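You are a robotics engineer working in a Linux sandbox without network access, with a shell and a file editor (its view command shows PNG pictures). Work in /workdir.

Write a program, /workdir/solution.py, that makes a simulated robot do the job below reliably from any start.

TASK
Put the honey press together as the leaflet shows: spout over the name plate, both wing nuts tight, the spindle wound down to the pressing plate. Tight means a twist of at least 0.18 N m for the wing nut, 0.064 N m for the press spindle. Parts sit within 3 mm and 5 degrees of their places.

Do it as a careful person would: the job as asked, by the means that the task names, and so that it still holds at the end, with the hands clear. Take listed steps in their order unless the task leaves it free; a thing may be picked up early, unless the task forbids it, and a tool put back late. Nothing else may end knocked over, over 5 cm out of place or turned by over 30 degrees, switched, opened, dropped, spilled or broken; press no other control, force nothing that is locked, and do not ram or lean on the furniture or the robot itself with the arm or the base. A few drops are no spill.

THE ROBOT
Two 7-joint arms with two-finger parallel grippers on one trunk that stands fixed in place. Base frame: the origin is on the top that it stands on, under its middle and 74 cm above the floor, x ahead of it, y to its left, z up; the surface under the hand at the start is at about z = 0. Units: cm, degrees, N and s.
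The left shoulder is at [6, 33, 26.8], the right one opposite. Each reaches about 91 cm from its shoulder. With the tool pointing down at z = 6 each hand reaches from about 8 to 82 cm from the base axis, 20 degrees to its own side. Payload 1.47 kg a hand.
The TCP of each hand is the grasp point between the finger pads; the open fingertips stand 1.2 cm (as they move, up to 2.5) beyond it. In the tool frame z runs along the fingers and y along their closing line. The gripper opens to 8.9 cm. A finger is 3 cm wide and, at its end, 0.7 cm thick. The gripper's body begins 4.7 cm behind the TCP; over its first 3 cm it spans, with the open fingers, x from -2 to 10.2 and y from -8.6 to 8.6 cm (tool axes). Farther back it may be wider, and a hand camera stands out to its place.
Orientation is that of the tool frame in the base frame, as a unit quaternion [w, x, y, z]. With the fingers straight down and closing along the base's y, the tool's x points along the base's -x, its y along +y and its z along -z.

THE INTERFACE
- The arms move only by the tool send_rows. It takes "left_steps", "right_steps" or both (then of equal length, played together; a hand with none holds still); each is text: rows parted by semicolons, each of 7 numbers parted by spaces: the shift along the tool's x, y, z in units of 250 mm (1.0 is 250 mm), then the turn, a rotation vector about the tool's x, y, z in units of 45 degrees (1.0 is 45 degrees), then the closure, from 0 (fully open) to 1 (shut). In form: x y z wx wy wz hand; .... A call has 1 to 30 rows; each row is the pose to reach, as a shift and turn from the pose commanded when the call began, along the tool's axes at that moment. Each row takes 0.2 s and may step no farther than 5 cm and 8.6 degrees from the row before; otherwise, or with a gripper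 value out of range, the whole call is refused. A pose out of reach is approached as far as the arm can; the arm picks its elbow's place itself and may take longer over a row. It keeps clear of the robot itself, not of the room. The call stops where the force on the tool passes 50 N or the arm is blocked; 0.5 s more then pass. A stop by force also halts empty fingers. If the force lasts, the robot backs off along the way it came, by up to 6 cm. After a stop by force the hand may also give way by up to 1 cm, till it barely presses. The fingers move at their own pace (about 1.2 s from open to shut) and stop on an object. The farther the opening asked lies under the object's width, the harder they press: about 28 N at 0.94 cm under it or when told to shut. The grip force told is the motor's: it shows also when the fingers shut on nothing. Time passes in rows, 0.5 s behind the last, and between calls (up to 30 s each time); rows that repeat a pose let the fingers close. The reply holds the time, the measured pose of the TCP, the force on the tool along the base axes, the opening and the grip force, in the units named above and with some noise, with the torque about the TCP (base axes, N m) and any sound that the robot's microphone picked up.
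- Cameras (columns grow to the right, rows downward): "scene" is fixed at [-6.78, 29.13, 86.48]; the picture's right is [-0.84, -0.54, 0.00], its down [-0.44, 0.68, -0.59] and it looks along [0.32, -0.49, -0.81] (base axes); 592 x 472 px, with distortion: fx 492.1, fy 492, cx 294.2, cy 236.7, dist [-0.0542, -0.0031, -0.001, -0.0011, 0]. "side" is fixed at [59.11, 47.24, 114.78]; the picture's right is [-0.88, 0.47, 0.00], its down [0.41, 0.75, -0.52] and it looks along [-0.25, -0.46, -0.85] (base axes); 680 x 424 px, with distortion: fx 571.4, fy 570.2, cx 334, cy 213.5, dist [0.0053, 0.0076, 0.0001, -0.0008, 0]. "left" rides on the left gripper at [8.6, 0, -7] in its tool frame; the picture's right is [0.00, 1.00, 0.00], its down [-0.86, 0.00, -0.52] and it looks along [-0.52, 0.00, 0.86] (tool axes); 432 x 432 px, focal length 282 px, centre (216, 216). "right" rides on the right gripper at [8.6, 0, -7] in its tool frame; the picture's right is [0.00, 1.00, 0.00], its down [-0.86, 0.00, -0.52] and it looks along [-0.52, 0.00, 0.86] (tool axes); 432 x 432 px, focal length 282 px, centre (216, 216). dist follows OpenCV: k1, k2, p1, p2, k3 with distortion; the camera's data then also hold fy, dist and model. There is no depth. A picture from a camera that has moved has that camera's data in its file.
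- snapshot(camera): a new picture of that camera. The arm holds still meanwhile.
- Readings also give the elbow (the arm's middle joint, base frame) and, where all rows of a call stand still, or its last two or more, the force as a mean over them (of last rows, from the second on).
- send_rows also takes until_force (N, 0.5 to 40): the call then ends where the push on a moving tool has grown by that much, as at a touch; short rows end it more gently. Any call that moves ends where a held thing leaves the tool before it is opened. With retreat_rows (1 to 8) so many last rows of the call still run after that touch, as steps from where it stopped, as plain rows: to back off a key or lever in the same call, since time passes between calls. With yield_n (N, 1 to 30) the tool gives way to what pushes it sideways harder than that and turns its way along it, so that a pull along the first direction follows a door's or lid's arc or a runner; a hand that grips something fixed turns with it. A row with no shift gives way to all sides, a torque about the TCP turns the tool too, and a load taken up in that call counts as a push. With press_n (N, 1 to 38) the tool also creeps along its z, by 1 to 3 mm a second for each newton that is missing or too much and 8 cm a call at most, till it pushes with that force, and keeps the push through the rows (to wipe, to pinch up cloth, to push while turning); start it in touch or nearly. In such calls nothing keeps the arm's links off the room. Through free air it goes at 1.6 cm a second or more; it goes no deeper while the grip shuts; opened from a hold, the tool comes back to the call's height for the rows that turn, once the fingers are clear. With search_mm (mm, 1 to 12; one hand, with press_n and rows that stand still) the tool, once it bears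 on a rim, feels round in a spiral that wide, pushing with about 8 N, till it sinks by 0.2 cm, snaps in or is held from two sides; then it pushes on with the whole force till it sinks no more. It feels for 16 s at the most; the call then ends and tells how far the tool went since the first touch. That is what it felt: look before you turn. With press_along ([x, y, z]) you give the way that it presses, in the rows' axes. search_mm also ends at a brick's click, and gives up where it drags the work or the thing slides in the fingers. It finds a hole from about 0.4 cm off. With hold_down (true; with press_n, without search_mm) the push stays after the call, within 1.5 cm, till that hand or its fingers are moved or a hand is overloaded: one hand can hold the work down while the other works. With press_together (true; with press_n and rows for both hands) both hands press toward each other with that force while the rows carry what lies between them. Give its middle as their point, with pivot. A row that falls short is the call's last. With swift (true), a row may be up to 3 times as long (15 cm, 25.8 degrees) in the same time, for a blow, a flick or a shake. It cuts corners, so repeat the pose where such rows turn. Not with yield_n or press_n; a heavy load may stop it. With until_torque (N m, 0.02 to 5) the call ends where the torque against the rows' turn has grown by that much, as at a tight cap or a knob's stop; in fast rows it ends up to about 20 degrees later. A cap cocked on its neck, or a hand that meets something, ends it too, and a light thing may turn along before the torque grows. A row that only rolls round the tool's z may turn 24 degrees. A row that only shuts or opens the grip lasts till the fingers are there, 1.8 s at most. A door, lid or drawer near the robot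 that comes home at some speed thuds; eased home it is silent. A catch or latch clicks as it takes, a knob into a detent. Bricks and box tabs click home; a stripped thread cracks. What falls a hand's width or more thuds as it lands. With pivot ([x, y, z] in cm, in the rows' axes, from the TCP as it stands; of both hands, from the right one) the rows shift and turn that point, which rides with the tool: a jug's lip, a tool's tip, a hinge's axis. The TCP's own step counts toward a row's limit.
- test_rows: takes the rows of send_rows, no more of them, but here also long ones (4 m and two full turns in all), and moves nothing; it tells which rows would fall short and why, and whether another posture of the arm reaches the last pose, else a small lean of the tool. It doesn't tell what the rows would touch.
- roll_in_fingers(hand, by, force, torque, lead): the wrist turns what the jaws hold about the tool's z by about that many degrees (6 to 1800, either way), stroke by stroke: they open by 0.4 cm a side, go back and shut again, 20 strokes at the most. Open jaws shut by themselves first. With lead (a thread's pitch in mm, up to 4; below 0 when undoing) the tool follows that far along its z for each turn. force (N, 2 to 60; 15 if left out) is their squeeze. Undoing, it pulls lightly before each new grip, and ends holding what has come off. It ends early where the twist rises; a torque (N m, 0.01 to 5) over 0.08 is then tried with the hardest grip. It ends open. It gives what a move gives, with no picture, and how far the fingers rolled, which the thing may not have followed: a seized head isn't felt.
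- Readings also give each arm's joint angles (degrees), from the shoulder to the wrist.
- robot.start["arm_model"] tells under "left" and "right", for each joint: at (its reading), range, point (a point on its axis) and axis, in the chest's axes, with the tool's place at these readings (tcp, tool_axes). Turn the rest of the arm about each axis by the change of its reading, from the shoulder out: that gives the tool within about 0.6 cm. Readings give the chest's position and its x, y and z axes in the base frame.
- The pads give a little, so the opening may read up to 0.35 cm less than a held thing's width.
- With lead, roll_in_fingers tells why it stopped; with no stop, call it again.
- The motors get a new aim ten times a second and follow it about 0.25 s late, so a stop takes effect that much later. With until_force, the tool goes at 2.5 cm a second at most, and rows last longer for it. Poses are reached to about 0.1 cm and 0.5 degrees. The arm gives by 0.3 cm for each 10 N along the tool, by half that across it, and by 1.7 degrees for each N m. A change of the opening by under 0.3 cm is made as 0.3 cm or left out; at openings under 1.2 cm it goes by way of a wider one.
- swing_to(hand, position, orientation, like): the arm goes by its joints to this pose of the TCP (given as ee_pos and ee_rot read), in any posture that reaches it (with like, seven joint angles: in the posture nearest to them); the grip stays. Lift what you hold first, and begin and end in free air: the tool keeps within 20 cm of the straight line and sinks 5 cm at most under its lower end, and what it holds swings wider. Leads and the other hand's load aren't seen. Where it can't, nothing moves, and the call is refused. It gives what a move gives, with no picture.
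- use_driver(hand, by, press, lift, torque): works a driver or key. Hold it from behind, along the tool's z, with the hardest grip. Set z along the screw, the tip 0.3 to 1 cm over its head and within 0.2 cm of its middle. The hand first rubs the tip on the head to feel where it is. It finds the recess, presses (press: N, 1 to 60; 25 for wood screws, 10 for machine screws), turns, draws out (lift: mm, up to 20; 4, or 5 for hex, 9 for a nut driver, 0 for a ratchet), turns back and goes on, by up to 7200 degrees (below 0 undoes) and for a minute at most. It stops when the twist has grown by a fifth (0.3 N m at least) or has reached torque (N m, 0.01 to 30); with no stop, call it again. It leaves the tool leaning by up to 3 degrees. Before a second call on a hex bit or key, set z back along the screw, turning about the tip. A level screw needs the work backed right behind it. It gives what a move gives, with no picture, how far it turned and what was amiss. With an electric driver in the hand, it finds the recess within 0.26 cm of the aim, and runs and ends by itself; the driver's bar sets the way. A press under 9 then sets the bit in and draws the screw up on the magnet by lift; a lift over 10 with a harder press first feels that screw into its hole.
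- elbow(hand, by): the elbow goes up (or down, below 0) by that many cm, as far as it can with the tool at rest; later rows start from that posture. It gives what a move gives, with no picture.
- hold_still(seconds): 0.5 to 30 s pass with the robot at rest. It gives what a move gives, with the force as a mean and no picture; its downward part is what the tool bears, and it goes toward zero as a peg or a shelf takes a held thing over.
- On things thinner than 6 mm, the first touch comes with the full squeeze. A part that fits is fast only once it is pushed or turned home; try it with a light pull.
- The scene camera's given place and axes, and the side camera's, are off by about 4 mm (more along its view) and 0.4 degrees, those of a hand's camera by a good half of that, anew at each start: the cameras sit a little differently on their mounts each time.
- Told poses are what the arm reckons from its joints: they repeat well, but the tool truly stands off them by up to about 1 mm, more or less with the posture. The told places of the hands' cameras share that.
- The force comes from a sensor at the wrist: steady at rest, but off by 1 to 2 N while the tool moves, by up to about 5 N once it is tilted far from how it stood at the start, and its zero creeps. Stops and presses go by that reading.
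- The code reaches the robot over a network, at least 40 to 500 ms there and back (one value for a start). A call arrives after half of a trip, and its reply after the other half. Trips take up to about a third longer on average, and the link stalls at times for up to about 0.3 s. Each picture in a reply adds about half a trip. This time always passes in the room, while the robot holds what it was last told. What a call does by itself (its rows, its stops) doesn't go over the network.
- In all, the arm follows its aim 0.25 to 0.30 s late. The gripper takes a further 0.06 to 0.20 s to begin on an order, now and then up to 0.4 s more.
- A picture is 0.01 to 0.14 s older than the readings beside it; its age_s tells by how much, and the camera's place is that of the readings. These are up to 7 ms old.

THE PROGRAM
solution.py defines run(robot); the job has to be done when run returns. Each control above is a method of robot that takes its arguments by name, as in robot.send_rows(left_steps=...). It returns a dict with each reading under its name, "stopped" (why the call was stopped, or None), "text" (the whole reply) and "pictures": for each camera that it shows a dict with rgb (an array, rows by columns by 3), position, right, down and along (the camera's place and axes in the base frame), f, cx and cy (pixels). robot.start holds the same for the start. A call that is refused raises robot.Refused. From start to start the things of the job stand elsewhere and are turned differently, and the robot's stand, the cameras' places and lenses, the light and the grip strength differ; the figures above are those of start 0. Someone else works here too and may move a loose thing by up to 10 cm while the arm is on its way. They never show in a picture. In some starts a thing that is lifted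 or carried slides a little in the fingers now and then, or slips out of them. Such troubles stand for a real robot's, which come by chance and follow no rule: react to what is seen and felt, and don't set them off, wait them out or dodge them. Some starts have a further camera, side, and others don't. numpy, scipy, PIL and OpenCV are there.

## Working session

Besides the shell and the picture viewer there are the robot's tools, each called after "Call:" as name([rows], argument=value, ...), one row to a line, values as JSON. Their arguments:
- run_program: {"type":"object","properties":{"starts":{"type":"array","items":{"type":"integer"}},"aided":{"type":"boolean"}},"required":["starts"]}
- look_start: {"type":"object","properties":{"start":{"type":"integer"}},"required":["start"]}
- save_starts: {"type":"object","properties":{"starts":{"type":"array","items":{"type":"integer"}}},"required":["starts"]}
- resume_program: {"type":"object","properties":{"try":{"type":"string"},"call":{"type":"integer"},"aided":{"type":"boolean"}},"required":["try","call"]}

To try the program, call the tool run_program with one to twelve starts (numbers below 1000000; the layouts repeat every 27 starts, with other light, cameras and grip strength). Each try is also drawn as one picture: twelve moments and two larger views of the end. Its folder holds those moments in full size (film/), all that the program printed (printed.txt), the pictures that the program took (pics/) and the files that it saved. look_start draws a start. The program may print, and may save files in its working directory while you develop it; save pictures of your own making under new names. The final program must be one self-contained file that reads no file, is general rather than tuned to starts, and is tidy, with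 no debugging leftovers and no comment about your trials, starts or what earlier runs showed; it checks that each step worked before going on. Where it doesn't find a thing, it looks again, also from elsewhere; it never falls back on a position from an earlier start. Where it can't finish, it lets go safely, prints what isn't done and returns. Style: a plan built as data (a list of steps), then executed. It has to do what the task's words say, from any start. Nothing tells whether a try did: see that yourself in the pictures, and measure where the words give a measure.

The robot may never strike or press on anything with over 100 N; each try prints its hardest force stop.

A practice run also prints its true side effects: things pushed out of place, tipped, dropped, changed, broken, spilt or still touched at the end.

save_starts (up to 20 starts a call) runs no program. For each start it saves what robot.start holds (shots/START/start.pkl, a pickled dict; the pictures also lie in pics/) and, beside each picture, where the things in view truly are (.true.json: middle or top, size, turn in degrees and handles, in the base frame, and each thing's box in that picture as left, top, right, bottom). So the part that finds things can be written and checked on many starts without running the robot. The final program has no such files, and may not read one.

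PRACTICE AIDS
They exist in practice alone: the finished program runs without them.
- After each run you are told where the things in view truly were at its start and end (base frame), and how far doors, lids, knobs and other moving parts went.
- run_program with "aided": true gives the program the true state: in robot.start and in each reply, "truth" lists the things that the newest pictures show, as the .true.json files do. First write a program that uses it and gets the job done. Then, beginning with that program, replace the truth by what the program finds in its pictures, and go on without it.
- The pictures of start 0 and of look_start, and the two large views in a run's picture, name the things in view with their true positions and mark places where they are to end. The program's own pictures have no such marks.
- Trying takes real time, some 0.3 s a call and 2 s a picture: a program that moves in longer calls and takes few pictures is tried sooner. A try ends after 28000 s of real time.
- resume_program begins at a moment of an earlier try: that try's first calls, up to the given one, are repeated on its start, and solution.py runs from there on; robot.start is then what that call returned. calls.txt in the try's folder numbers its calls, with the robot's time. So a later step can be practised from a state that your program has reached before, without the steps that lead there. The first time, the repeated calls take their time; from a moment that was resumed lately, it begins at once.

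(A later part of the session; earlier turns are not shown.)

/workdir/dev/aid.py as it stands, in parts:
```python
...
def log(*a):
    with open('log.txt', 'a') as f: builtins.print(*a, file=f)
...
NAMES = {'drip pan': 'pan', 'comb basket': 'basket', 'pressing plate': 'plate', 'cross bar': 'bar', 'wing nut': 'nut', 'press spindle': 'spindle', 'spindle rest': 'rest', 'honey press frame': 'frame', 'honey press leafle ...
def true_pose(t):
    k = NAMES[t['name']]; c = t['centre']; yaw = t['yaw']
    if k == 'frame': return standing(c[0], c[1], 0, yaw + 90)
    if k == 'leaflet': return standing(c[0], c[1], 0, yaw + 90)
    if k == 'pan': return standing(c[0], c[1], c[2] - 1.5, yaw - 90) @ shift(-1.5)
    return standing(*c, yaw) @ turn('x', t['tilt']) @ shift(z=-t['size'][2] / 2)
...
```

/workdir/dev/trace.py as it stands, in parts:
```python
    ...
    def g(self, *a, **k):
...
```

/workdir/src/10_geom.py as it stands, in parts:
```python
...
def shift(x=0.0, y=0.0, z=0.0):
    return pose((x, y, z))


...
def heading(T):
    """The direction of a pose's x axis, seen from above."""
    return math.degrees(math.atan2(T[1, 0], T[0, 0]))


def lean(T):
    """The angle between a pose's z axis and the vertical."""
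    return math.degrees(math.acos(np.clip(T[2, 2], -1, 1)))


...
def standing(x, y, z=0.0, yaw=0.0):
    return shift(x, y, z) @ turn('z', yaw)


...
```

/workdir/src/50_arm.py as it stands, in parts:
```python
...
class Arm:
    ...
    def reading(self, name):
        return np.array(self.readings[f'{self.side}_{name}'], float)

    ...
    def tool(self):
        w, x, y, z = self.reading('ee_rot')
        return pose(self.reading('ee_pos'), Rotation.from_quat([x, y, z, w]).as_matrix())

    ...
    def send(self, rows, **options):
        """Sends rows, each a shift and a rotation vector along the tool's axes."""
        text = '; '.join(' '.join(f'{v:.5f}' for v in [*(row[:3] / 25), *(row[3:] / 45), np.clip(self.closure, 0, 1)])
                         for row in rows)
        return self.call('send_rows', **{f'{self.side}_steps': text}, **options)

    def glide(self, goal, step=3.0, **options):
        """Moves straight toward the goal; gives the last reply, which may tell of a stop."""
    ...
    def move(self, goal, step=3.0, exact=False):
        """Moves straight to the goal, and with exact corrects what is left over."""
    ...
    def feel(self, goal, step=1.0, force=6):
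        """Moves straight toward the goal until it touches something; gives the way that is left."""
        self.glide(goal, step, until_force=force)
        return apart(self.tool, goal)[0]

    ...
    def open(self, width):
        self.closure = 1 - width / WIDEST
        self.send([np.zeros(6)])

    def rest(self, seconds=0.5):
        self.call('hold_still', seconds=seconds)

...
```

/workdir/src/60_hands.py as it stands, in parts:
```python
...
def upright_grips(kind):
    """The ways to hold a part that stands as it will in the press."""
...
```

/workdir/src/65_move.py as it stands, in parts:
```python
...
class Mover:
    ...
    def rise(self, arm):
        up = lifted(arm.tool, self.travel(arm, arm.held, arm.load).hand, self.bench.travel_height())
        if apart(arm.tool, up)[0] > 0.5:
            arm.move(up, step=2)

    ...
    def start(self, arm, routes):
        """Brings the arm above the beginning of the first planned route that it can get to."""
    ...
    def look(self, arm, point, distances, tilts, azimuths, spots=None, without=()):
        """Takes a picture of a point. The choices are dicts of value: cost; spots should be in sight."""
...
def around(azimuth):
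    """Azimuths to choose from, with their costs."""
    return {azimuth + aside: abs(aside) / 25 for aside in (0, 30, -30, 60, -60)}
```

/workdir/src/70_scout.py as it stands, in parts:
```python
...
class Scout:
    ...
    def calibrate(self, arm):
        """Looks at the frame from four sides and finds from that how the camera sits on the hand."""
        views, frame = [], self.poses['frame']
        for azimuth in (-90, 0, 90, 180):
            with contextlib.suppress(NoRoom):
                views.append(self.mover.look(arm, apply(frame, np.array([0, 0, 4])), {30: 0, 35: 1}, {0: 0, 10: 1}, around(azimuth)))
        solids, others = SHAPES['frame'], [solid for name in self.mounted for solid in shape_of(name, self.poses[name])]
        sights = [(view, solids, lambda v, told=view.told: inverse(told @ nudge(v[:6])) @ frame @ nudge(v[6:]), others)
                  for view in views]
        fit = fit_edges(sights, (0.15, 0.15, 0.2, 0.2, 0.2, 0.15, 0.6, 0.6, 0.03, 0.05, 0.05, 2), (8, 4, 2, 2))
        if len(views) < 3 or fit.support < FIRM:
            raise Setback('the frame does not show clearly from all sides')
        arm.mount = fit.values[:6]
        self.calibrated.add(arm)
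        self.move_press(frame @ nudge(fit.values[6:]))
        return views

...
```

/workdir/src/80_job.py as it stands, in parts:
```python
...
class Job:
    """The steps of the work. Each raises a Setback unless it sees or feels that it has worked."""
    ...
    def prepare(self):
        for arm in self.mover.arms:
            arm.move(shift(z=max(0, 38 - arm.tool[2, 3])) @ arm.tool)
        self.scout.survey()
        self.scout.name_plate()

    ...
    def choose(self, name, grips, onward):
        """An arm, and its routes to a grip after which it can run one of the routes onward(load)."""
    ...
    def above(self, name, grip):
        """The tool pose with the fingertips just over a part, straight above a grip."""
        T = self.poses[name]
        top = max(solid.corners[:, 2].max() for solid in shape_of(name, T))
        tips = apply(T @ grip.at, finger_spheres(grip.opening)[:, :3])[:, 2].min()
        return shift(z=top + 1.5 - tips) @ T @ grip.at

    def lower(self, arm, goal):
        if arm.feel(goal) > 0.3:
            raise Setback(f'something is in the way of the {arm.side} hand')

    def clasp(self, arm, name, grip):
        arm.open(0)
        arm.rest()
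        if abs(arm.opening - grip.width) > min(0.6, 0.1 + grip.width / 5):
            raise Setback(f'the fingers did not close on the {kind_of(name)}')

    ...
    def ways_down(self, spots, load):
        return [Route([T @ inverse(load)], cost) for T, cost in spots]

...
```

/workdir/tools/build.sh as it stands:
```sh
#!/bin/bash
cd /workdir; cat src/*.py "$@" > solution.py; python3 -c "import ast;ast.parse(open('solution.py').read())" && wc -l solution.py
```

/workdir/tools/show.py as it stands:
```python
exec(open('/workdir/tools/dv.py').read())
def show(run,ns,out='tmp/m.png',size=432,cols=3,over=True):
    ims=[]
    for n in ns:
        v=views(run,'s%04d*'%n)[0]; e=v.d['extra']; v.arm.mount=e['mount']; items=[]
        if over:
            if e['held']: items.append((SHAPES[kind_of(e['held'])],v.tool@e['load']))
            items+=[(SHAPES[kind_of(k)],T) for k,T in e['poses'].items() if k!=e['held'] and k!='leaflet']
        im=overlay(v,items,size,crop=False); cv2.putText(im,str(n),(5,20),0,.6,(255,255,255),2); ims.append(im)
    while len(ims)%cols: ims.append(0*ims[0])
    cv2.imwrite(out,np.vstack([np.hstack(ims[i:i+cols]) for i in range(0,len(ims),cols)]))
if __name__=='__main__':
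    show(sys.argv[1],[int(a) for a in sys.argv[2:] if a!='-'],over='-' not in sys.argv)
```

```bash
cd /workdir && grep -n -A14 "take \['pan'\]" runs/014_start8/log.txt | sed -n 17,40p | cut -c1-170; grep -n "#19[0-9] " runs/014_start8/log.txt | cut -c1-150; python3 tools/show.py 014_start8 132 185 196 208 214 225
```

```text
201:>> take ['pan']
202-    chose pan right tilt 0 w0.4 q [ 16.  28.  65.  95. -27.  74.  15.]
203-  #178 t297 send_rows r  p[26.05, -33.96, 42.18] F[-0.4, 0.6, -0.4] T[-0.1, -0.06, -0.01] w2.59 g0   
204-  #179 t302 send_rows r  p[26.04, 18.22, 24.15] F[0.0, 0.8, 0.0] T[-0.1, 0.0, -0.01] w2.59 g0   
205-  #180 t303 send_rows r  p[26.07, 18.09, 24.23] F[-0.4, 0.7, -0.3] T[-0.1, -0.05, 0.01] w2.59 g0   
206-  #181 t304 hold_still r {'seconds': 0.5} p[26.07, 18.09, 24.21] F[-0.3, 0.6, -0.4] T[-0.08, -0.05, 0.01] w2.59 g0   
207-    refit pan [31.31 16.37 -0.  ] h-20.8 l0.0 sup 0.59 n246 d[-0.01  0.    0.    0.    0.   -1.77] err[-0.07 -0.01 -0.  ] dh-1.8
208-  #183 t312 send_rows r {'until_force': 6} p[26.05, 18.48, 6.63] F[-0.6, 0.6, -0.4] T[-0.08, -0.09, 0.01] w2.59 g0   
209-  #184 t313 hold_still r {'seconds': 0.5} p[26.04, 18.47, 6.63] F[-0.5, 0.6, -0.3] T[-0.08, -0.08, 0.01] w2.59 g0   
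210-    refit pan [31.34 16.36  0.02] h-20.8 l0.0 sup 0.56 n304 d[ 0.04  0.    0.02  0.03 -0.04 -0.  ] err[-0.04 -0.03  0.02] dh-1.8
211-  #186 t314 send_rows r {'until_force': 6} p[26.15, 18.36, 6.62] F[-0.5, 0.8, -0.3] T[-0.11, -0.06, 0.0] w2.59 g0   
212-  #187 t315 send_rows r  p[26.1, 18.37, 6.74] F[-0.8, 0.7, -0.1] T[-0.1, -0.12, 0.0] w2.59 g0   
213-  #188 t316 send_rows r  p[26.12, 18.33, 6.64] F[-0.7, 0.4, -0.1] T[-0.06, -0.11, 0.0] w2.59 g0   
214-  #189 t317 send_rows r  p[26.12, 18.32, 6.63] F[-0.8, 0.5, -0.4] T[-0.07, -0.12, 0.01] w2.59 g0   
215-  #190 t318 send_rows r  p[26.11, 18.33, 6.64] F[-0.8, 0.5, -0.5] T[-0.08, -0.12, 0.01] w2.59 g0   
--
378:>> take ['pan']
379-    chose pan right tilt 0 w0.4 q [50. 15. 23. 97. -6. 69.  3.]
380-  #316 t514 send_rows r  p[27.78, -29.22, 42.08] F[-1.6, 0.4, -0.2] T[-0.08, -0.2, 0.05] w2.59 g0   
381-  #317 t517 swing_to r  p[25.07, 18.09, 24.27] F[-0.8, 0.5, -0.1] T[-0.05, -0.12, 0.01] w2.59 g0 dq 0.4  
382-  #318 t518 send_rows r  p[25.07, 18.09, 24.27] F[-0.7, 0.5, -0.2] T[-0.05, -0.11, 0.01] w2.59 g0   
383-  #319 t519 hold_still r {'seconds': 0.5} p[25.07, 18.09, 24.27] F[-0.8, 0.4, 0.0] T[-0.03, -0.13, 0.01] w2.59 g0   
384-    refit pan [30.37 16.22 -0.  ] h-21.8 l0.0 sup 0.59 n246 d[ 0.06 -0.04 -0.01  0.01 -0.05 -2.75] err[-0.02 -0.09 -0.  ] dh-1.8
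385-  #321 t528 send_rows r {'until_force': 6} p[25.1, 18.28, 6.65] F[-0.8, 0.5, -0.4] T[-0.07, -0.13, 0.02] w2.59 g0   
215:  #190 t318 send_rows r  p[26.11, 18.33, 6.64] F[-0.8, 0.5, -0.5] T[-0.08, -0.12, 0.01] w2.59 g0   
216:  #191 t320 send_rows r {'until_force': 6} p[26.08, 18.4, 3.87] F[-0.5, 0.9, -0.1] T[-0.12, -0.08, 0.01] w2.59 g0   
217:  #192 t321 send_rows r  p[26.08, 18.41, 3.86] F[-0.8, 0.6, -0.2] T[-0.1, -0.1, -0.02] w0.38 g26   
218:  #193 t322 hold_still r {'seconds': 0.5} p[26.08, 18.41, 3.86] F[-1.0, 0.5, -0.3] T[-0.1, -0.11, -0.02] w0.38 g26   
219:  #194 t325 send_rows r  p[26.01, 18.32, 24.3] F[-0.3, 0.6, -1.9] T[-0.05, 0.05, 0.01] w0.38 g27   
220:  #195 t327 hold_still r {'seconds': 0.5} p[26.0, 18.33, 24.28] F[-0.4, 0.7, -1.8] T[-0.06, 0.04, 0.01] w0.38 g26   
222:  #197 t329 swing_to r  p[35.26, 2.62, 25.16] F[-0.5, 0.7, -2.0] T[-0.03, -0.07, 0.01] w0.38 g26 dq 3.6  
223:  #198 t331 swing_to r  p[38.48, -10.55, 24.25] F[-1.2, 0.8, -1.8] T[-0.1, -0.27, 0.01] w0.38 g26 dq 1.4  
224:  #199 t332 send_rows r  p[38.61, -10.59, 24.24] F[-0.7, 0.7, -1.6] T[-0.09, -0.22, 0.0] w0.38 g26   
```

View /workdir/tmp/m.png

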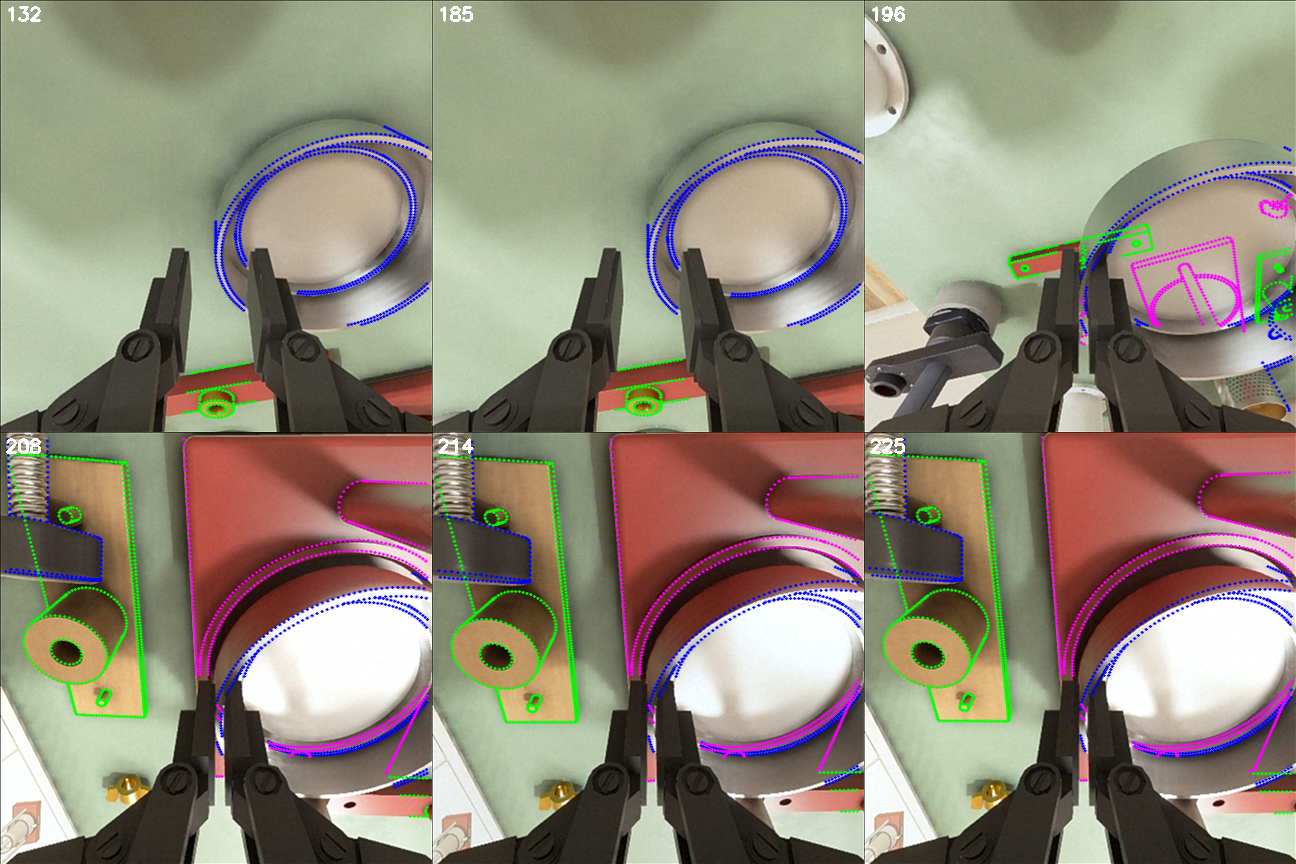

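```bash
cd /workdir && grep -n -B6 -m2 "did not reach its posture" runs/014_start11/log.txt | cut -c1-220; echo; n=$(grep -n "mount\|take \['nut 1'\]" runs/014_start2/log.txt | grep "nut 1" | tail -1 | cut -d: -f1); sed -n "$n,+190p" runs/014_start2/log.txt | cut -c1-175 | grep -v "hold_still\|send_rows r  p.*g0 *$" | head -130
```

```text
548->> take ['nut 1']
549-  #466 t617 send_rows r  p[33.01, -38.75, 22.47] F[0.0, 0.4, 0.5] T[-0.05, 0.0, 0.0] w4.97 g0   
550-    chose nut 1 left tilt 30 w4.0 q [  81.   52.  -11.   47.  -15.   61. -125.]
551-  #467 t620 send_rows l  p[39.06, 38.81, 47.83] F[0.2, 0.7, -0.3] T[-0.1, 0.04, -0.02] w5.20 g0   
552-  #468 t623 swing_to r  p[32.73, -25.28, 29.13] F[-0.2, 0.2, 0.5] T[-0.01, -0.08, 0.01] w4.97 g0 dq 7.5  
553-  #469 t625 swing_to r  p[48.41, -32.96, 50.49] F[-0.3, -0.2, 0.4] T[0.02, -0.03, 0.0] w4.97 g0 dq 79.3  
554:!! take: the right arm did not reach its posture
--
612->> take ['nut 1']
613-  #519 t693 send_rows r  p[33.53, -39.05, 21.37] F[-0.1, 0.1, 0.3] T[-0.02, -0.01, 0.0] w8.88 g0   
614-    chose nut 1 left tilt 30 w4.0 q [  81.   52.  -11.   47.  -15.   61. -125.]
615-  #520 t696 send_rows l  p[39.06, 38.82, 47.84] F[0.2, 0.3, -0.5] T[-0.04, 0.04, -0.02] w5.20 g0   
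616-  #521 t699 swing_to r  p[32.83, -24.78, 28.74] F[-0.5, 0.1, 0.3] T[-0.01, -0.08, 0.02] w8.88 g0 dq 6.9  
617-  #522 t702 swing_to r  p[48.4, -33.0, 50.39] F[-0.4, -0.1, 0.2] T[0.0, -0.06, 0.0] w8.88 g0 dq 79.4  
618:!! take: the right arm did not reach its posture

>> take ['nut 1']
    chose nut 1 left tilt 30 w4.0 q [ 32.  43.  36.  69.   5.  62. 111.]
  #307 t439 send_rows l  p[39.06, 38.84, 47.81] F[0.1, 0.2, 0.0] T[-0.04, 0.01, -0.02] w5.20 g0   
  #308 t441 swing_to r  p[39.54, -31.42, 23.11] F[0.6, 0.7, 0.2] T[-0.07, 0.04, 0.02] w4.96 g0 dq 2.5  
  #309 t444 swing_to r  p[48.32, -33.06, 50.4] F[0.2, 0.2, 0.3] T[-0.05, 0.02, 0.01] w4.96 g0 dq 3.9  
  #310 t450 send_rows l  p[39.04, -28.32, 23.47] F[0.1, -0.6, -0.4] T[0.05, 0.02, -0.06] w5.20 g0   
  #311 t452 send_rows l  p[38.84, -28.42, 23.37] F[0.2, -0.6, -0.1] T[0.07, 0.03, -0.05] w5.20 g0   
    refit nut 1 [ 37.73 -30.1    0.82] h145.7 l90.1 sup 0.62 n43 d[ 0.03  0.   -0.23  0.02  0.03  0.  ] err[-0.14 -0.19 -0.08] dh0.7
  #314 t461 send_rows l {'until_force': 6} p[38.83, -28.46, 5.41] F[0.2, -0.7, -0.2] T[0.09, 0.03, -0.06] w5.20 g0   
    refit nut 1 [ 37.79 -30.04   0.77] h145.8 l90.2 sup 0.61 n99 d[-0.01 -0.05  0.08  0.05  0.16  0.07] err[-0.08 -0.14 -0.13] dh0.8
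  #317 t463 send_rows l {'until_force': 6} p[38.88, -28.51, 5.35] F[0.3, -0.9, -0.3] T[0.1, 0.04, -0.07] w5.20 g0   
  #318 t464 send_rows l  p[38.79, -28.54, 5.45] F[0.1, -0.7, -0.1] T[0.09, 0.0, -0.06] w5.20 g0   
  #319 t464 send_rows l  p[38.9, -28.42, 5.32] F[0.0, -0.7, -0.3] T[0.08, 0.0, -0.05] w5.20 g0   
  #320 t465 send_rows l  p[38.81, -28.51, 5.39] F[0.1, -0.3, -0.5] T[0.01, 0.02, -0.03] w5.20 g0   
  #321 t466 send_rows l  p[38.84, -28.55, 5.43] F[-0.1, -1.0, 0.2] T[0.13, -0.02, -0.06] w5.20 g0   
  #322 t468 send_rows l {'until_force': 6} p[38.8, -28.43, 2.88] F[0.3, -0.6, 0.1] T[0.09, 0.04, -0.06] w5.20 g0   
  #323 t470 send_rows l  p[38.83, -28.41, 2.91] F[0.3, -0.6, 0.1] T[0.09, 0.05, -0.06] w4.01 g26   
  #325 t474 send_rows l  p[38.83, -28.48, 23.49] F[0.1, -0.9, -0.3] T[0.11, 0.0, -0.06] w4.01 g26   
    in hand nut 1 [ 37.78 -30.13  21.37] h145.8 l90.3 sup 0.59 n120 d[-0.09  0.05 -0.    0.19 -0.31 -0.31] err[-0.11 -0.22 -0.13] dh-0.2
  #328 t478 send_rows l  p[30.91, -18.3, 22.59] F[-0.1, 0.5, 0.6] T[-0.04, 0.11, -0.08] w4.01 g27   
  #329 t479 send_rows l  p[30.81, -18.43, 22.61] F[-0.3, 0.4, 0.6] T[-0.02, 0.1, -0.07] w4.01 g26   
>> line_up [90]
    in hand nut 1 [ 32.9  -18.52  20.7 ] h89.6 l1.0 sup 0.59 n121 d[ 0.03  0.01 -0.04 -0.45 -0.4  -0.7 ] err[ 0.1  -0.02 -0.2 ] dh-0.4
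    refit press [ 32.89 -10.59  -0.18] h0.2 l0.1 sup 0.51 n212 d[-0.07 -0.02 -0.18  0.04  0.09  0.19] err[-0.11 -0.09 -0.18] dh0.2
  #332 t482 send_rows l {'until_force': 6} p[30.82, -18.32, 19.2] F[-0.5, 0.5, 0.8] T[-0.03, 0.11, -0.07] w4.01 g26   
  #333 t483 send_rows l  p[30.86, -18.3, 18.17] F[-0.5, 0.5, 0.8] T[-0.04, 0.1, -0.07] w4.01 g27   
  #334 t484 send_rows l  p[30.82, -18.47, 18.26] F[-0.7, 0.6, 0.8] T[-0.04, 0.1, -0.08] w4.01 g26   
  #335 t485 send_rows l  p[30.78, -18.38, 18.15] F[-0.6, 0.6, 0.8] T[-0.05, 0.1, -0.08] w4.01 g26   
  #336 t486 send_rows l  p[30.85, -18.4, 18.23] F[-0.2, 0.5, 0.6] T[-0.03, 0.1, -0.07] w4.01 g26   
    in hand nut 1 [ 32.96 -18.41  16.39] h90.4 l0.9 sup 0.56 n121 d[ 0.03 -0.   -0.03  0.15  0.37  0.14] err[ 0.18 -0.01 -0.11] dh0.4
    refit press [ 32.94 -10.6   -0.24] h0.1 l0.1 sup 0.54 n239 d[ 0.05 -0.   -0.24  0.    0.08 -0.09] err[-0.06 -0.1  -0.24] dh0.1
  #339 t488 send_rows l  p[30.92, -18.28, 18.12] F[-0.8, 0.4, 0.7] T[-0.02, 0.08, -0.07] w4.01 g26   
  #340 t489 send_rows l  p[30.86, -18.4, 18.14] F[-0.8, 0.5, 0.7] T[-0.04, 0.06, -0.08] w4.01 g26   
  #341 t490 send_rows l  p[30.84, -18.41, 18.09] F[-0.2, 0.5, 0.6] T[-0.03, 0.09, -0.08] w4.01 g26   
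  #342 t490 send_rows l  p[30.94, -18.32, 18.07] F[-0.7, 0.5, 0.9] T[-0.04, 0.09, -0.07] w4.01 g26   
    in hand nut 1 [ 33.01 -18.36  16.25] h89.9 l0.3 sup 0.56 n121 d[ 0.03  0.   -0.03  0.05 -0.04 -0.13] err[ 0.11 -0.06 -0.15] dh-0.1
    refit press [ 32.91 -10.61  -0.24] h0.1 l0.1 sup 0.54 n238 d[-0.03 -0.02 -0.24  0.    0.1  -0.03] err[-0.09 -0.11 -0.24] dh0.1
  #345 t492 send_rows l  p[30.84, -18.41, 18.1] F[-0.4, 0.6, 0.8] T[-0.05, 0.11, -0.09] w4.01 g27   
  #346 t493 send_rows l  p[30.86, -18.4, 18.08] F[-0.4, 0.3, 0.6] T[-0.02, 0.09, -0.05] w4.01 g26   
  #347 t494 send_rows l  p[30.85, -18.39, 18.08] F[-0.4, 0.2, 0.5] T[-0.02, 0.08, -0.04] w4.01 g26   
  #348 t495 send_rows l  p[30.9, -18.4, 18.17] F[-0.2, 0.6, 1.1] T[-0.04, 0.15, -0.1] w4.01 g26   
    in hand nut 1 [ 32.97 -18.42  16.31] h89.7 l0.5 sup 0.55 n121 d[ 0.   -0.   -0.   -0.07 -0.23  0.07] err[ 0.07 -0.02 -0.09] dh-0.3
    refit press [ 32.93 -10.59  -0.26] h0.1 l0.1 sup 0.55 n234 d[ 0.02  0.02 -0.26 -0.01  0.11  0.01] err[-0.07 -0.09 -0.26] dh0.1
>> insert [90, False]
  #351 t499 send_rows l {'until_force': 4} p[30.95, -18.29, 17.51] F[0.3, 0.7, 1.6] T[-0.11, 0.14, -0.02] w4.01 g26  STOP stopped in row 12 (left hand): the force on the tool 
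  #352 t502 send_rows l {'press_n': 5.5, 'press_along': [-0.8668115181938514, 0.015843760145850507, 0.4983841562398542]} p[31.56, -16.84, 17.5] F[1.3, 0.7, 3.9] T[0.08, 0.02, 
  #354 t505 send_rows l {'until_force': 4} p[31.56, -16.83, 17.5] F[1.0, -0.5, 1.5] T[0.14, 0.09, 0.1] w4.01 g27  STOP stopped in row 8 (left hand): the force on the tool chan
>> let_go []
  #355 t506 send_rows l  p[31.55, -16.83, 17.49] F[0.0, -0.6, 0.6] T[0.1, 0.05, 0.03] w5.17 g0   
  #356 t507 send_rows l  p[31.44, -16.84, 23.16] F[-0.1, -0.9, 0.7] T[0.13, 0.06, 0.07] w5.17 g0   
>> check ['nut 1']
  #357 t510 swing_to l  p[58.29, 23.79, 43.45] F[-0.4, 1.0, 0.8] T[-0.13, 0.03, -0.14] w5.17 g0 dq 1.9  
  #358 t512 swing_to l  p[39.06, 38.85, 47.84] F[-0.1, 0.3, 0.2] T[-0.05, -0.01, -0.01] w5.17 g0 dq 0.9  
  #359 t516 swing_to r  p[26.19, -18.82, 25.6] F[0.0, 0.4, 0.3] T[-0.02, -0.03, 0.04] w4.96 g0 dq 5.9  
  #360 t517 swing_to r  p[33.26, -18.08, 29.97] F[0.1, 0.4, 0.2] T[-0.07, 0.02, 0.0] w4.96 g0 dq 0.2  
    refit press [ 32.95 -10.58  -0.06] h-0.3 l0.3 sup 0.55 n991 d[ 0.02  0.01 -0.06 -0.13  0.25 -0.33] err[-0.05 -0.08 -0.06] dh-0.3
    refit nut 1 [ 32.95 -18.34  15.68] h45.0 l1.0 sup 0.62 n136 d[-0.05  0.01  0.02  0.2   0.06 -0.19] err[-0.05 -0.04 -0.12] dh0.0
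>> reach_round ['nut 1']
  #373 t534 send_rows r {'until_force': 6} p[32.9, -18.3, 22.04] F[-0.1, 0.2, 0.2] T[-0.04, -0.01, 0.01] w5.37 g0   
    refit nut 1 [ 32.95 -18.34  15.67] h45.7 l0.9 sup 0.60 n175 d[-0.01  0.01 -0.01 -0.11  0.02  0.64] err[-0.05 -0.04 -0.13] dh0.7
  #384 t544 send_rows r {'until_force': 6} p[32.89, -18.34, 19.56] F[0.0, 0.3, 0.3] T[-0.05, -0.01, 0.0] w5.37 g0   
  #390 t550 send_rows r  p[33.0, -18.32, 19.67] F[0.0, 0.1, 0.2] T[-0.06, -0.06, 0.01] w0.41 g25   
  #392 t552 send_rows r {'until_torque': 0.06} p[33.01, -18.32, 19.66] F[-0.2, -0.4, 0.2] T[-0.04, -0.01, 0.01] w0.41 g25   
  #400 t562 send_rows r  p[32.93, -18.34, 19.52] F[-1.1, 2.0, 0.1] T[-0.02, -0.01, -0.01] w0.41 g25   
  #402 t571 send_rows r {'until_torque': 0.06} p[33.02, -18.28, 19.46] F[2.7, 2.3, 0.1] T[-0.1, 0.13, 0.03] w0.41 g24   
  #410 t581 send_rows r  p[32.93, -18.33, 19.47] F[0.9, -1.8, 0.1] T[-0.09, -0.05, -0.01] w0.41 g25   
  #412 t591 send_rows r {'until_torque': 0.06} p[33.0, -18.31, 19.42] F[2.4, 2.8, 0.0] T[-0.02, -0.08, 0.01] w0.41 g25   
  #420 t601 send_rows r  p[32.98, -18.32, 19.43] F[-0.1, 0.6, 0.0] T[-0.05, 0.0, -0.01] w0.41 g26   
  #422 t610 send_rows r {'until_torque': 0.06} p[32.95, -18.31, 19.42] F[2.5, 2.5, -0.1] T[0.0, -0.03, 0.03] w0.41 g25   
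  #430 t620 send_rows r  p[32.94, -18.33, 19.33] F[0.1, -0.1, -0.2] T[-0.03, -0.03, -0.01] w0.41 g25   
  #432 t630 send_rows r {'until_torque': 0.06} p[33.01, -18.31, 19.29] F[2.7, 1.9, -0.1] T[0.0, 0.0, 0.02] w0.41 g25   
  #440 t641 send_rows r  p[32.93, -18.33, 19.33] F[0.1, 0.1, -0.2] T[-0.03, 0.01, -0.01] w0.41 g25   
  #442 t650 send_rows r {'until_torque': 0.06} p[33.01, -18.28, 19.28] F[2.1, 2.2, -0.1] T[0.09, -0.13, 0.02] w0.41 g25   
  #450 t660 send_rows r  p[32.99, -18.31, 19.33] F[-0.4, 0.8, 0.0] T[-0.06, -0.02, -0.01] w0.41 g25   
  #452 t669 send_rows r {'until_torque': 0.06} p[32.94, -18.32, 19.27] F[2.0, 2.7, 0.0] T[0.0, -0.01, 0.03] w0.41 g25   
  #460 t679 send_rows r  p[32.93, -18.32, 19.28] F[-0.7, 1.6, -0.1] T[-0.03, 0.0, -0.03] w0.41 g24   
  #462 t689 send_rows r {'until_torque': 0.06} p[32.98, -18.32, 19.25] F[1.1, 2.5, -0.1] T[0.0, -0.01, 0.02] w0.41 g25   
  #470 t699 send_rows r  p[33.0, -18.34, 19.12] F[-1.2, 2.4, -0.1] T[0.02, -0.01, 0.01] w0.41 g25   
  #472 t706 send_rows r {'until_torque': 0.06} p[32.92, -18.3, 19.08] F[2.0, 2.5, 0.1] T[0.01, 0.04, 0.04] w0.41 g25   
  #480 t716 send_rows r  p[32.88, -18.37, 19.03] F[-0.2, 0.9, -0.1] T[-0.08, 0.0, 0.0] w0.41 g24   
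  #482 t726 send_rows r {'until_torque': 0.06} p[33.06, -18.29, 18.97] F[2.4, 1.9, -0.1] T[-0.06, 0.04, 0.04] w0.41 g25   
```

```bash
cd /workdir
python3 - <<'EOF'
p='/workdir/src/70_scout.py'; s=open(p).read()
s=s.replace("views, frame = [], self.poses['frame']\n","views, frame = [], standing(*self.poses['frame'][:2, 3], 0, heading(self.poses['frame']))\n")
s=s.replace("(0.15, 0.15, 0.2, 0.2, 0.2, 0.15, 0.6, 0.6, 0.03, 0.05, 0.05, 2)","(0.15, 0.15, 0.3, 0.2, 0.2, 0.15, 0.6, 0.6, 0.005, 0.02, 0.02, 2)")
open(p,'w').write(s)
EOF
cat > dev/ex10.py <<'EOF'

def _run(robot):
    job = Job(robot); job.prepare(); arm = job.mover.arms[0]
    def T_of(name):
        r = robot.snapshot(camera=arm.side)
        for t in r['truth']:
            if NAMES.get(t['name']) == name: return t
    robot.quiet = True
    log('NOISE')
    job.mover.look(arm, np.array([30., 0, 0]), {35: 0}, {0: 0}, around(0))
    for row in [(0,0,0)]*4+[(.05,0,0)]*6+[(0,0,0)]*2+[(0,.3,0),(0,-.3,0)]*4+[(0,0,2),(0,0,-2)]*4+[(0,0,0)]*2:
        arm.send([np.r_[row,0,0,0]]); a = arm.tool; arm.rest(); log('N', row, a[:3,3], arm.tool[:3,3])
    for name, tilt in (('pan', 0), ('plate', 0), ('pan', 15), ('basket', 0), ('bar', 0)):
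        for k in range(4):
            try:
                t = T_of(name)
                if t and t['tilt'] > 10: log('TOPPLED', name, t); break
                if t: job.poses[name] = true_pose(t)
                grips = [g for g in upright_grips(name) if abs(180 - lean(g.at) - tilt) < 1]
                here = [(job.poses[name], 0)]
                arm, routes = job.choose(name, grips, lambda load: job.ways_down(here, load))
                grip = routes[0].choice; arm.open(grip.opening); job.mover.start(arm, routes)
                job.poses[name] = true_pose(T_of(name))
                arm.move(job.above(name, grip)); job.lower(arm, job.poses[name] @ grip.at); job.clasp(arm, name, grip)
                low = arm.tool; out = []
                def note(tag):
                    t = T_of(name); out.append('%s w%.2f g%.0f %s y%.0f t%.0f' % (tag, arm.opening, arm.reading('grasp_force'), np.array(t['centre']) - arm.tool[:3, 3], t['yaw'], t['tilt']))
                note('grip'); t0 = robot.last['time']
                for dz in (2, 6, 2):
                    r = arm.glide(shift(z=dz) @ low, 2); note('z%d' % dz)
                    if r['stopped']: out.append('STOP@%.1f' % (arm.tool[2, 3] - low[2, 3])); break
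                else:
                    arm.feel(low, 0.5, 3)
                log('LIFT', name, tilt, 't%.0f' % t0, ' | '.join(out))
                arm.open(grip.opening); job.mover.rise(arm)
            except Setback as e:
                log('LIFT', name, 'setback', e); arm.open(5); job.mover.rise(arm)
EOF
tools/build.sh dev/aid.py dev/trace.py dev/ex10.py
```

```text
1908 solution.py
```

Call:
run_program(starts=[1,2,8,11,28,38], aided=true)

```text
start 1: the program ran to its end; ended at 535 s after 509 calls; force stops 0; side effects: none; picture: runs/015_start1/film.png
truly, at the start (base frame, cm): drip pan middle [29.4, 21.9, 1.5], turned -161.0 degrees; comb basket middle [17.5, -26.3, 4.0], turned 115.0 degrees; pressing plate middle [36.5, -39.2, 2.4], turned -166.0 degrees; cross bar middle [44.4, 10.2, 1.2], turned -88.0 degrees; wing nut middle [31.7, 8.8, 0.9], turned 45.0 degrees; wing nut middle [44.2, -28.7, 1.9], turned 172.0 degrees; press spindle middle [44.9, -23.8, 5.4], turned 82.0 degrees; honey press leaflet middle [60.8, 0.0, 13.3], turned -90.0 degrees; honey press frame middle [33.0, -10.5, 8.0], turned -90.0 degrees; spindle rest middle [44.9, -23.8, 2.0], turned -98.0 degrees; feed lid middle [41.5, 39.0, 5.0], turned 90.0 degrees; cone strainer middle [27.0, 39.5, 4.0], turned -90.0 degrees
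truly, at the end (base frame, cm): drip pan middle [27.3, 19.6, 1.5], turned -134.0 degrees; comb basket middle [17.5, -26.1, 4.0], turned 115.0 degrees; pressing plate middle [36.7, -39.5, 2.4], turned -167.0 degrees; cross bar middle [44.2, 10.3, 1.2], turned -88.0 degrees; wing nut middle [31.7, 8.8, 0.9], turned 45.0 degrees; wing nut middle [44.2, -28.7, 1.9], turned 172.0 degrees; press spindle middle [44.9, -23.8, 5.4], turned 82.0 degrees; honey press leaflet middle [60.8, 0.0, 13.3], turned -90.0 degrees; honey press frame middle [33.0, -10.5, 8.0], turned -90.0 degrees; feed lid middle [41.5, 39.0, 5.0], turned 90.0 degrees; cone strainer middle [27.0, 39.5, 4.0], turned -90.0 degrees; spindle rest middle [44.9, -23.8, 2.0], turned -98.0 degrees
calls 509 cpu 25

start 2: the program ran to its end; ended at 522 s after 487 calls; force stops 0; side effects: none; picture: runs/015_start2/film.png
truly, at the start (base frame, cm): drip pan middle [19.6, 10.3, 1.5], turned 168.0 degrees; comb basket middle [14.4, -20.7, 4.0], turned 2.0 degrees; pressing plate middle [28.7, -32.6, 2.4], turned 28.0 degrees; cross bar middle [37.0, 13.9, 1.2], turned 85.0 degrees; wing nut middle [46.3, -31.4, 0.9], turned -131.0 degrees; wing nut middle [38.5, -29.0, 0.9], turned 145.0 degrees; press spindle middle [46.1, -5.5, 2.0], turned -145.0 degrees; honey press leaflet middle [61.9, -10.5, 13.3], turned -90.0 degrees; spindle rest middle [46.2, -13.5, 2.0], turned -90.0 degrees; honey press frame middle [33.0, -10.5, 8.0], turned -90.0 degrees
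truly, at the end (base frame, cm): drip pan middle [30.0, 8.9, 1.5], turned 173.0 degrees; comb basket middle [14.5, -20.5, 4.0], turned 1.0 degrees; pressing plate middle [28.7, -32.8, 2.4], turned 27.0 degrees; cross bar middle [37.6, 14.1, 1.2], turned 87.0 degrees; wing nut middle [46.3, -31.4, 0.9], turned -131.0 degrees; wing nut middle [38.5, -29.0, 0.9], turned 145.0 degrees; press spindle middle [46.1, -5.5, 2.0], turned -145.0 degrees; feed lid middle [41.5, 39.0, 5.0], turned 90.0 degrees; honey press frame middle [33.0, -10.5, 8.0], turned -90.0 degrees; cone strainer middle [27.0, 39.5, 4.0], turned -90.0 degrees; spindle rest middle [46.2, -13.5, 2.0], turned -90.0 degrees; honey press leaflet middle [61.9, -10.5, 13.3], turned -90.0 degrees
calls 487 cpu 31

start 8: the program ran to its end; ended at 580 s after 499 calls; force stops 0; side effects: none; picture: runs/015_start8/film.png
truly, at the start (base frame, cm): drip pan middle [33.1, 16.3, 1.5], turned 69.0 degrees; comb basket middle [38.4, -33.2, 4.0], turned 75.0 degrees; pressing plate middle [16.6, -8.8, 2.4], turned -125.0 degrees; cross bar middle [20.1, 4.1, 1.2], turned 175.0 degrees; wing nut middle [45.6, 2.4, 0.9], turned 177.0 degrees; wing nut middle [24.5, -33.4, 0.9], turned 35.0 degrees; press spindle middle [45.0, -20.3, 2.1], turned -97.0 degrees; spindle rest middle [45.0, -12.9, 2.0], turned -94.0 degrees; honey press frame middle [33.0, -10.5, 8.0], turned -90.0 degrees; honey press leaflet middle [61.4, -10.2, 13.3], turned -91.0 degrees; feed lid middle [41.5, 39.0, 5.0], turned 90.0 degrees; cone strainer middle [27.0, 39.5, 4.0], turned -90.0 degrees
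truly, at the end (base frame, cm): drip pan middle [35.1, 17.1, 1.5], turned 51.0 degrees; comb basket middle [44.2, -29.5, 4.0], turned 63.0 degrees; pressing plate middle [16.9, -8.7, 2.4], turned -133.0 degrees; cross bar middle [20.1, 4.3, 1.2], turned 175.0 degrees; wing nut middle [45.6, 2.4, 0.9], turned 177.0 degrees; wing nut middle [24.5, -33.4, 0.9], turned 35.0 degrees; press spindle middle [44.8, -20.3, 2.1], turned -113.0 degrees; honey press frame middle [33.0, -10.5, 8.0], turned -90.0 degrees; spindle rest middle [45.0, -12.9, 2.0], turned -94.0 degrees; cone strainer middle [27.0, 39.5, 4.0], turned -90.0 degrees; feed lid middle [41.5, 39.0, 5.0], turned 90.0 degrees
calls 499 cpu 23

start 11: the program ran to its end; ended at 499 s after 481 calls; force stops 0; side effects: none; picture: runs/015_start11/film.png
truly, at the start (base frame, cm): drip pan middle [24.8, 11.0, 1.5], turned -85.0 degrees; comb basket middle [18.7, -23.0, 4.0], turned 168.0 degrees; pressing plate middle [44.8, -27.6, 2.4], turned -81.0 degrees; cross bar middle [43.3, 11.7, 1.2], turned -92.0 degrees; wing nut middle [20.8, -5.2, 0.9], turned -67.0 degrees; wing nut middle [33.1, -39.5, 0.9], turned -116.0 degrees; press spindle middle [45.5, -11.3, 5.4], turned 92.0 degrees; honey press frame middle [33.0, -10.5, 8.0], turned -90.0 degrees; honey press leaflet middle [61.1, -9.2, 13.3], turned -90.0 degrees; spindle rest middle [45.5, -11.3, 2.0], turned -88.0 degrees; feed lid middle [41.5, 39.0, 5.0], turned 90.0 degrees; cone strainer middle [27.0, 39.5, 4.0], turned -90.0 degrees
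truly, at the end (base frame, cm): drip pan middle [26.1, 13.2, 1.5], turned -84.0 degrees; comb basket middle [22.1, -18.4, 4.9], turned 163.0 degrees; pressing plate middle [44.7, -27.7, 2.4], turned -80.0 degrees; cross bar middle [43.3, 11.6, 1.2], turned -92.0 degrees; wing nut middle [20.8, -5.2, 0.9], turned -67.0 degrees; wing nut middle [33.1, -39.5, 0.9], turned -116.0 degrees; press spindle middle [45.5, -11.3, 5.4], turned 92.0 degrees; honey press leaflet middle [61.1, -9.2, 13.3], turned -90.0 degrees; spindle rest middle [45.5, -11.3, 2.0], turned -88.0 degrees; honey press frame middle [33.0, -10.5, 8.0], turned -90.0 degrees; feed lid middle [41.5, 39.0, 5.0], turned 90.0 degrees; cone strainer middle [27.0, 39.5, 4.0], turned -90.0 degrees
calls 481 cpu 26

start 28: the program ran to its end; ended at 527 s after 444 calls; force stops 0; side effects: none; picture: runs/015_start28/film.png
truly, at the start (base frame, cm): drip pan middle [29.4, 21.9, 1.5], turned -161.0 degrees; comb basket middle [17.5, -26.3, 4.0], turned 115.0 degrees; pressing plate middle [36.5, -39.2, 2.4], turned -166.0 degrees; cross bar middle [44.4, 10.2, 1.2], turned -88.0 degrees; wing nut middle [31.7, 8.8, 0.9], turned 45.0 degrees; wing nut middle [44.2, -28.7, 1.9], turned 172.0 degrees; press spindle middle [44.9, -23.8, 5.4], turned 82.0 degrees; honey press leaflet middle [60.8, 0.0, 13.3], turned -90.0 degrees; spindle rest middle [44.9, -23.8, 2.0], turned -98.0 degrees; honey press frame middle [33.0, -10.5, 8.0], turned -90.0 degrees; feed lid middle [41.5, 39.0, 5.0], turned 90.0 degrees
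truly, at the end (base frame, cm): drip pan middle [29.0, 24.2, 1.5], turned 176.0 degrees; comb basket middle [18.0, -26.4, 4.0], turned 118.0 degrees; pressing plate middle [44.8, -37.3, 2.4], turned -168.0 degrees; cross bar middle [37.1, 9.6, 1.2], turned -82.0 degrees; wing nut middle [31.7, 8.8, 0.9], turned 45.0 degrees; wing nut middle [44.2, -28.7, 1.9], turned 172.0 degrees; press spindle middle [44.9, -23.8, 5.4], turned 82.0 degrees; honey press leaflet middle [60.8, 0.0, 13.3], turned -90.0 degrees; honey press frame middle [33.0, -10.5, 8.0], turned -90.0 degrees; feed lid middle [41.5, 39.0, 5.0], turned 90.0 degrees; cone strainer middle [27.0, 39.5, 4.0], turned -90.0 degrees; spindle rest middle [44.9, -23.8, 2.0], turned -98.0 degrees
calls 444 cpu 25

start 38: the program ran to its end; ended at 524 s after 486 calls; force stops 0; side effects: none; picture: runs/015_start38/film.png
truly, at the start (base frame, cm): drip pan middle [24.8, 11.0, 1.5], turned -85.0 degrees; comb basket middle [18.7, -23.0, 4.0], turned 168.0 degrees; pressing plate middle [44.8, -27.6, 2.4], turned -81.0 degrees; cross bar middle [43.3, 11.7, 1.2], turned -92.0 degrees; wing nut middle [20.8, -5.2, 0.9], turned -67.0 degrees; wing nut middle [33.1, -39.5, 0.9], turned -116.0 degrees; press spindle middle [45.5, -11.3, 5.4], turned 92.0 degrees; honey press leaflet middle [61.1, -9.2, 13.3], turned -90.0 degrees; spindle rest middle [45.5, -11.3, 2.0], turned -88.0 degrees; honey press frame middle [33.0, -10.5, 8.0], turned -90.0 degrees; feed lid middle [41.5, 39.0, 5.0], turned 90.0 degrees; cone strainer middle [27.0, 39.5, 4.0], turned -90.0 degrees
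truly, at the end (base frame, cm): drip pan middle [23.7, 11.6, 1.5], turned -63.0 degrees; comb basket middle [21.5, -18.9, 4.8], turned 160.0 degrees; pressing plate middle [44.7, -27.6, 2.4], turned -81.0 degrees; cross bar middle [43.3, 11.7, 1.2], turned -92.0 degrees; wing nut middle [20.8, -5.2, 0.9], turned -67.0 degrees; wing nut middle [33.1, -39.5, 0.9], turned -116.0 degrees; press spindle middle [45.5, -11.3, 5.4], turned 92.0 degrees; honey press leaflet middle [61.1, -9.2, 13.3], turned -90.0 degrees; spindle rest middle [45.5, -11.3, 2.0], turned -88.0 degrees; honey press frame middle [33.0, -10.5, 8.0], turned -90.0 degrees; feed lid middle [41.5, 39.0, 5.0], turned 90.0 degrees; cone strainer middle [27.0, 39.5, 4.0], turned -90.0 degrees; juicer auger middle [45.5, 52.0, 4.1], turned -90.0 degrees
calls 486 cpu 27
```

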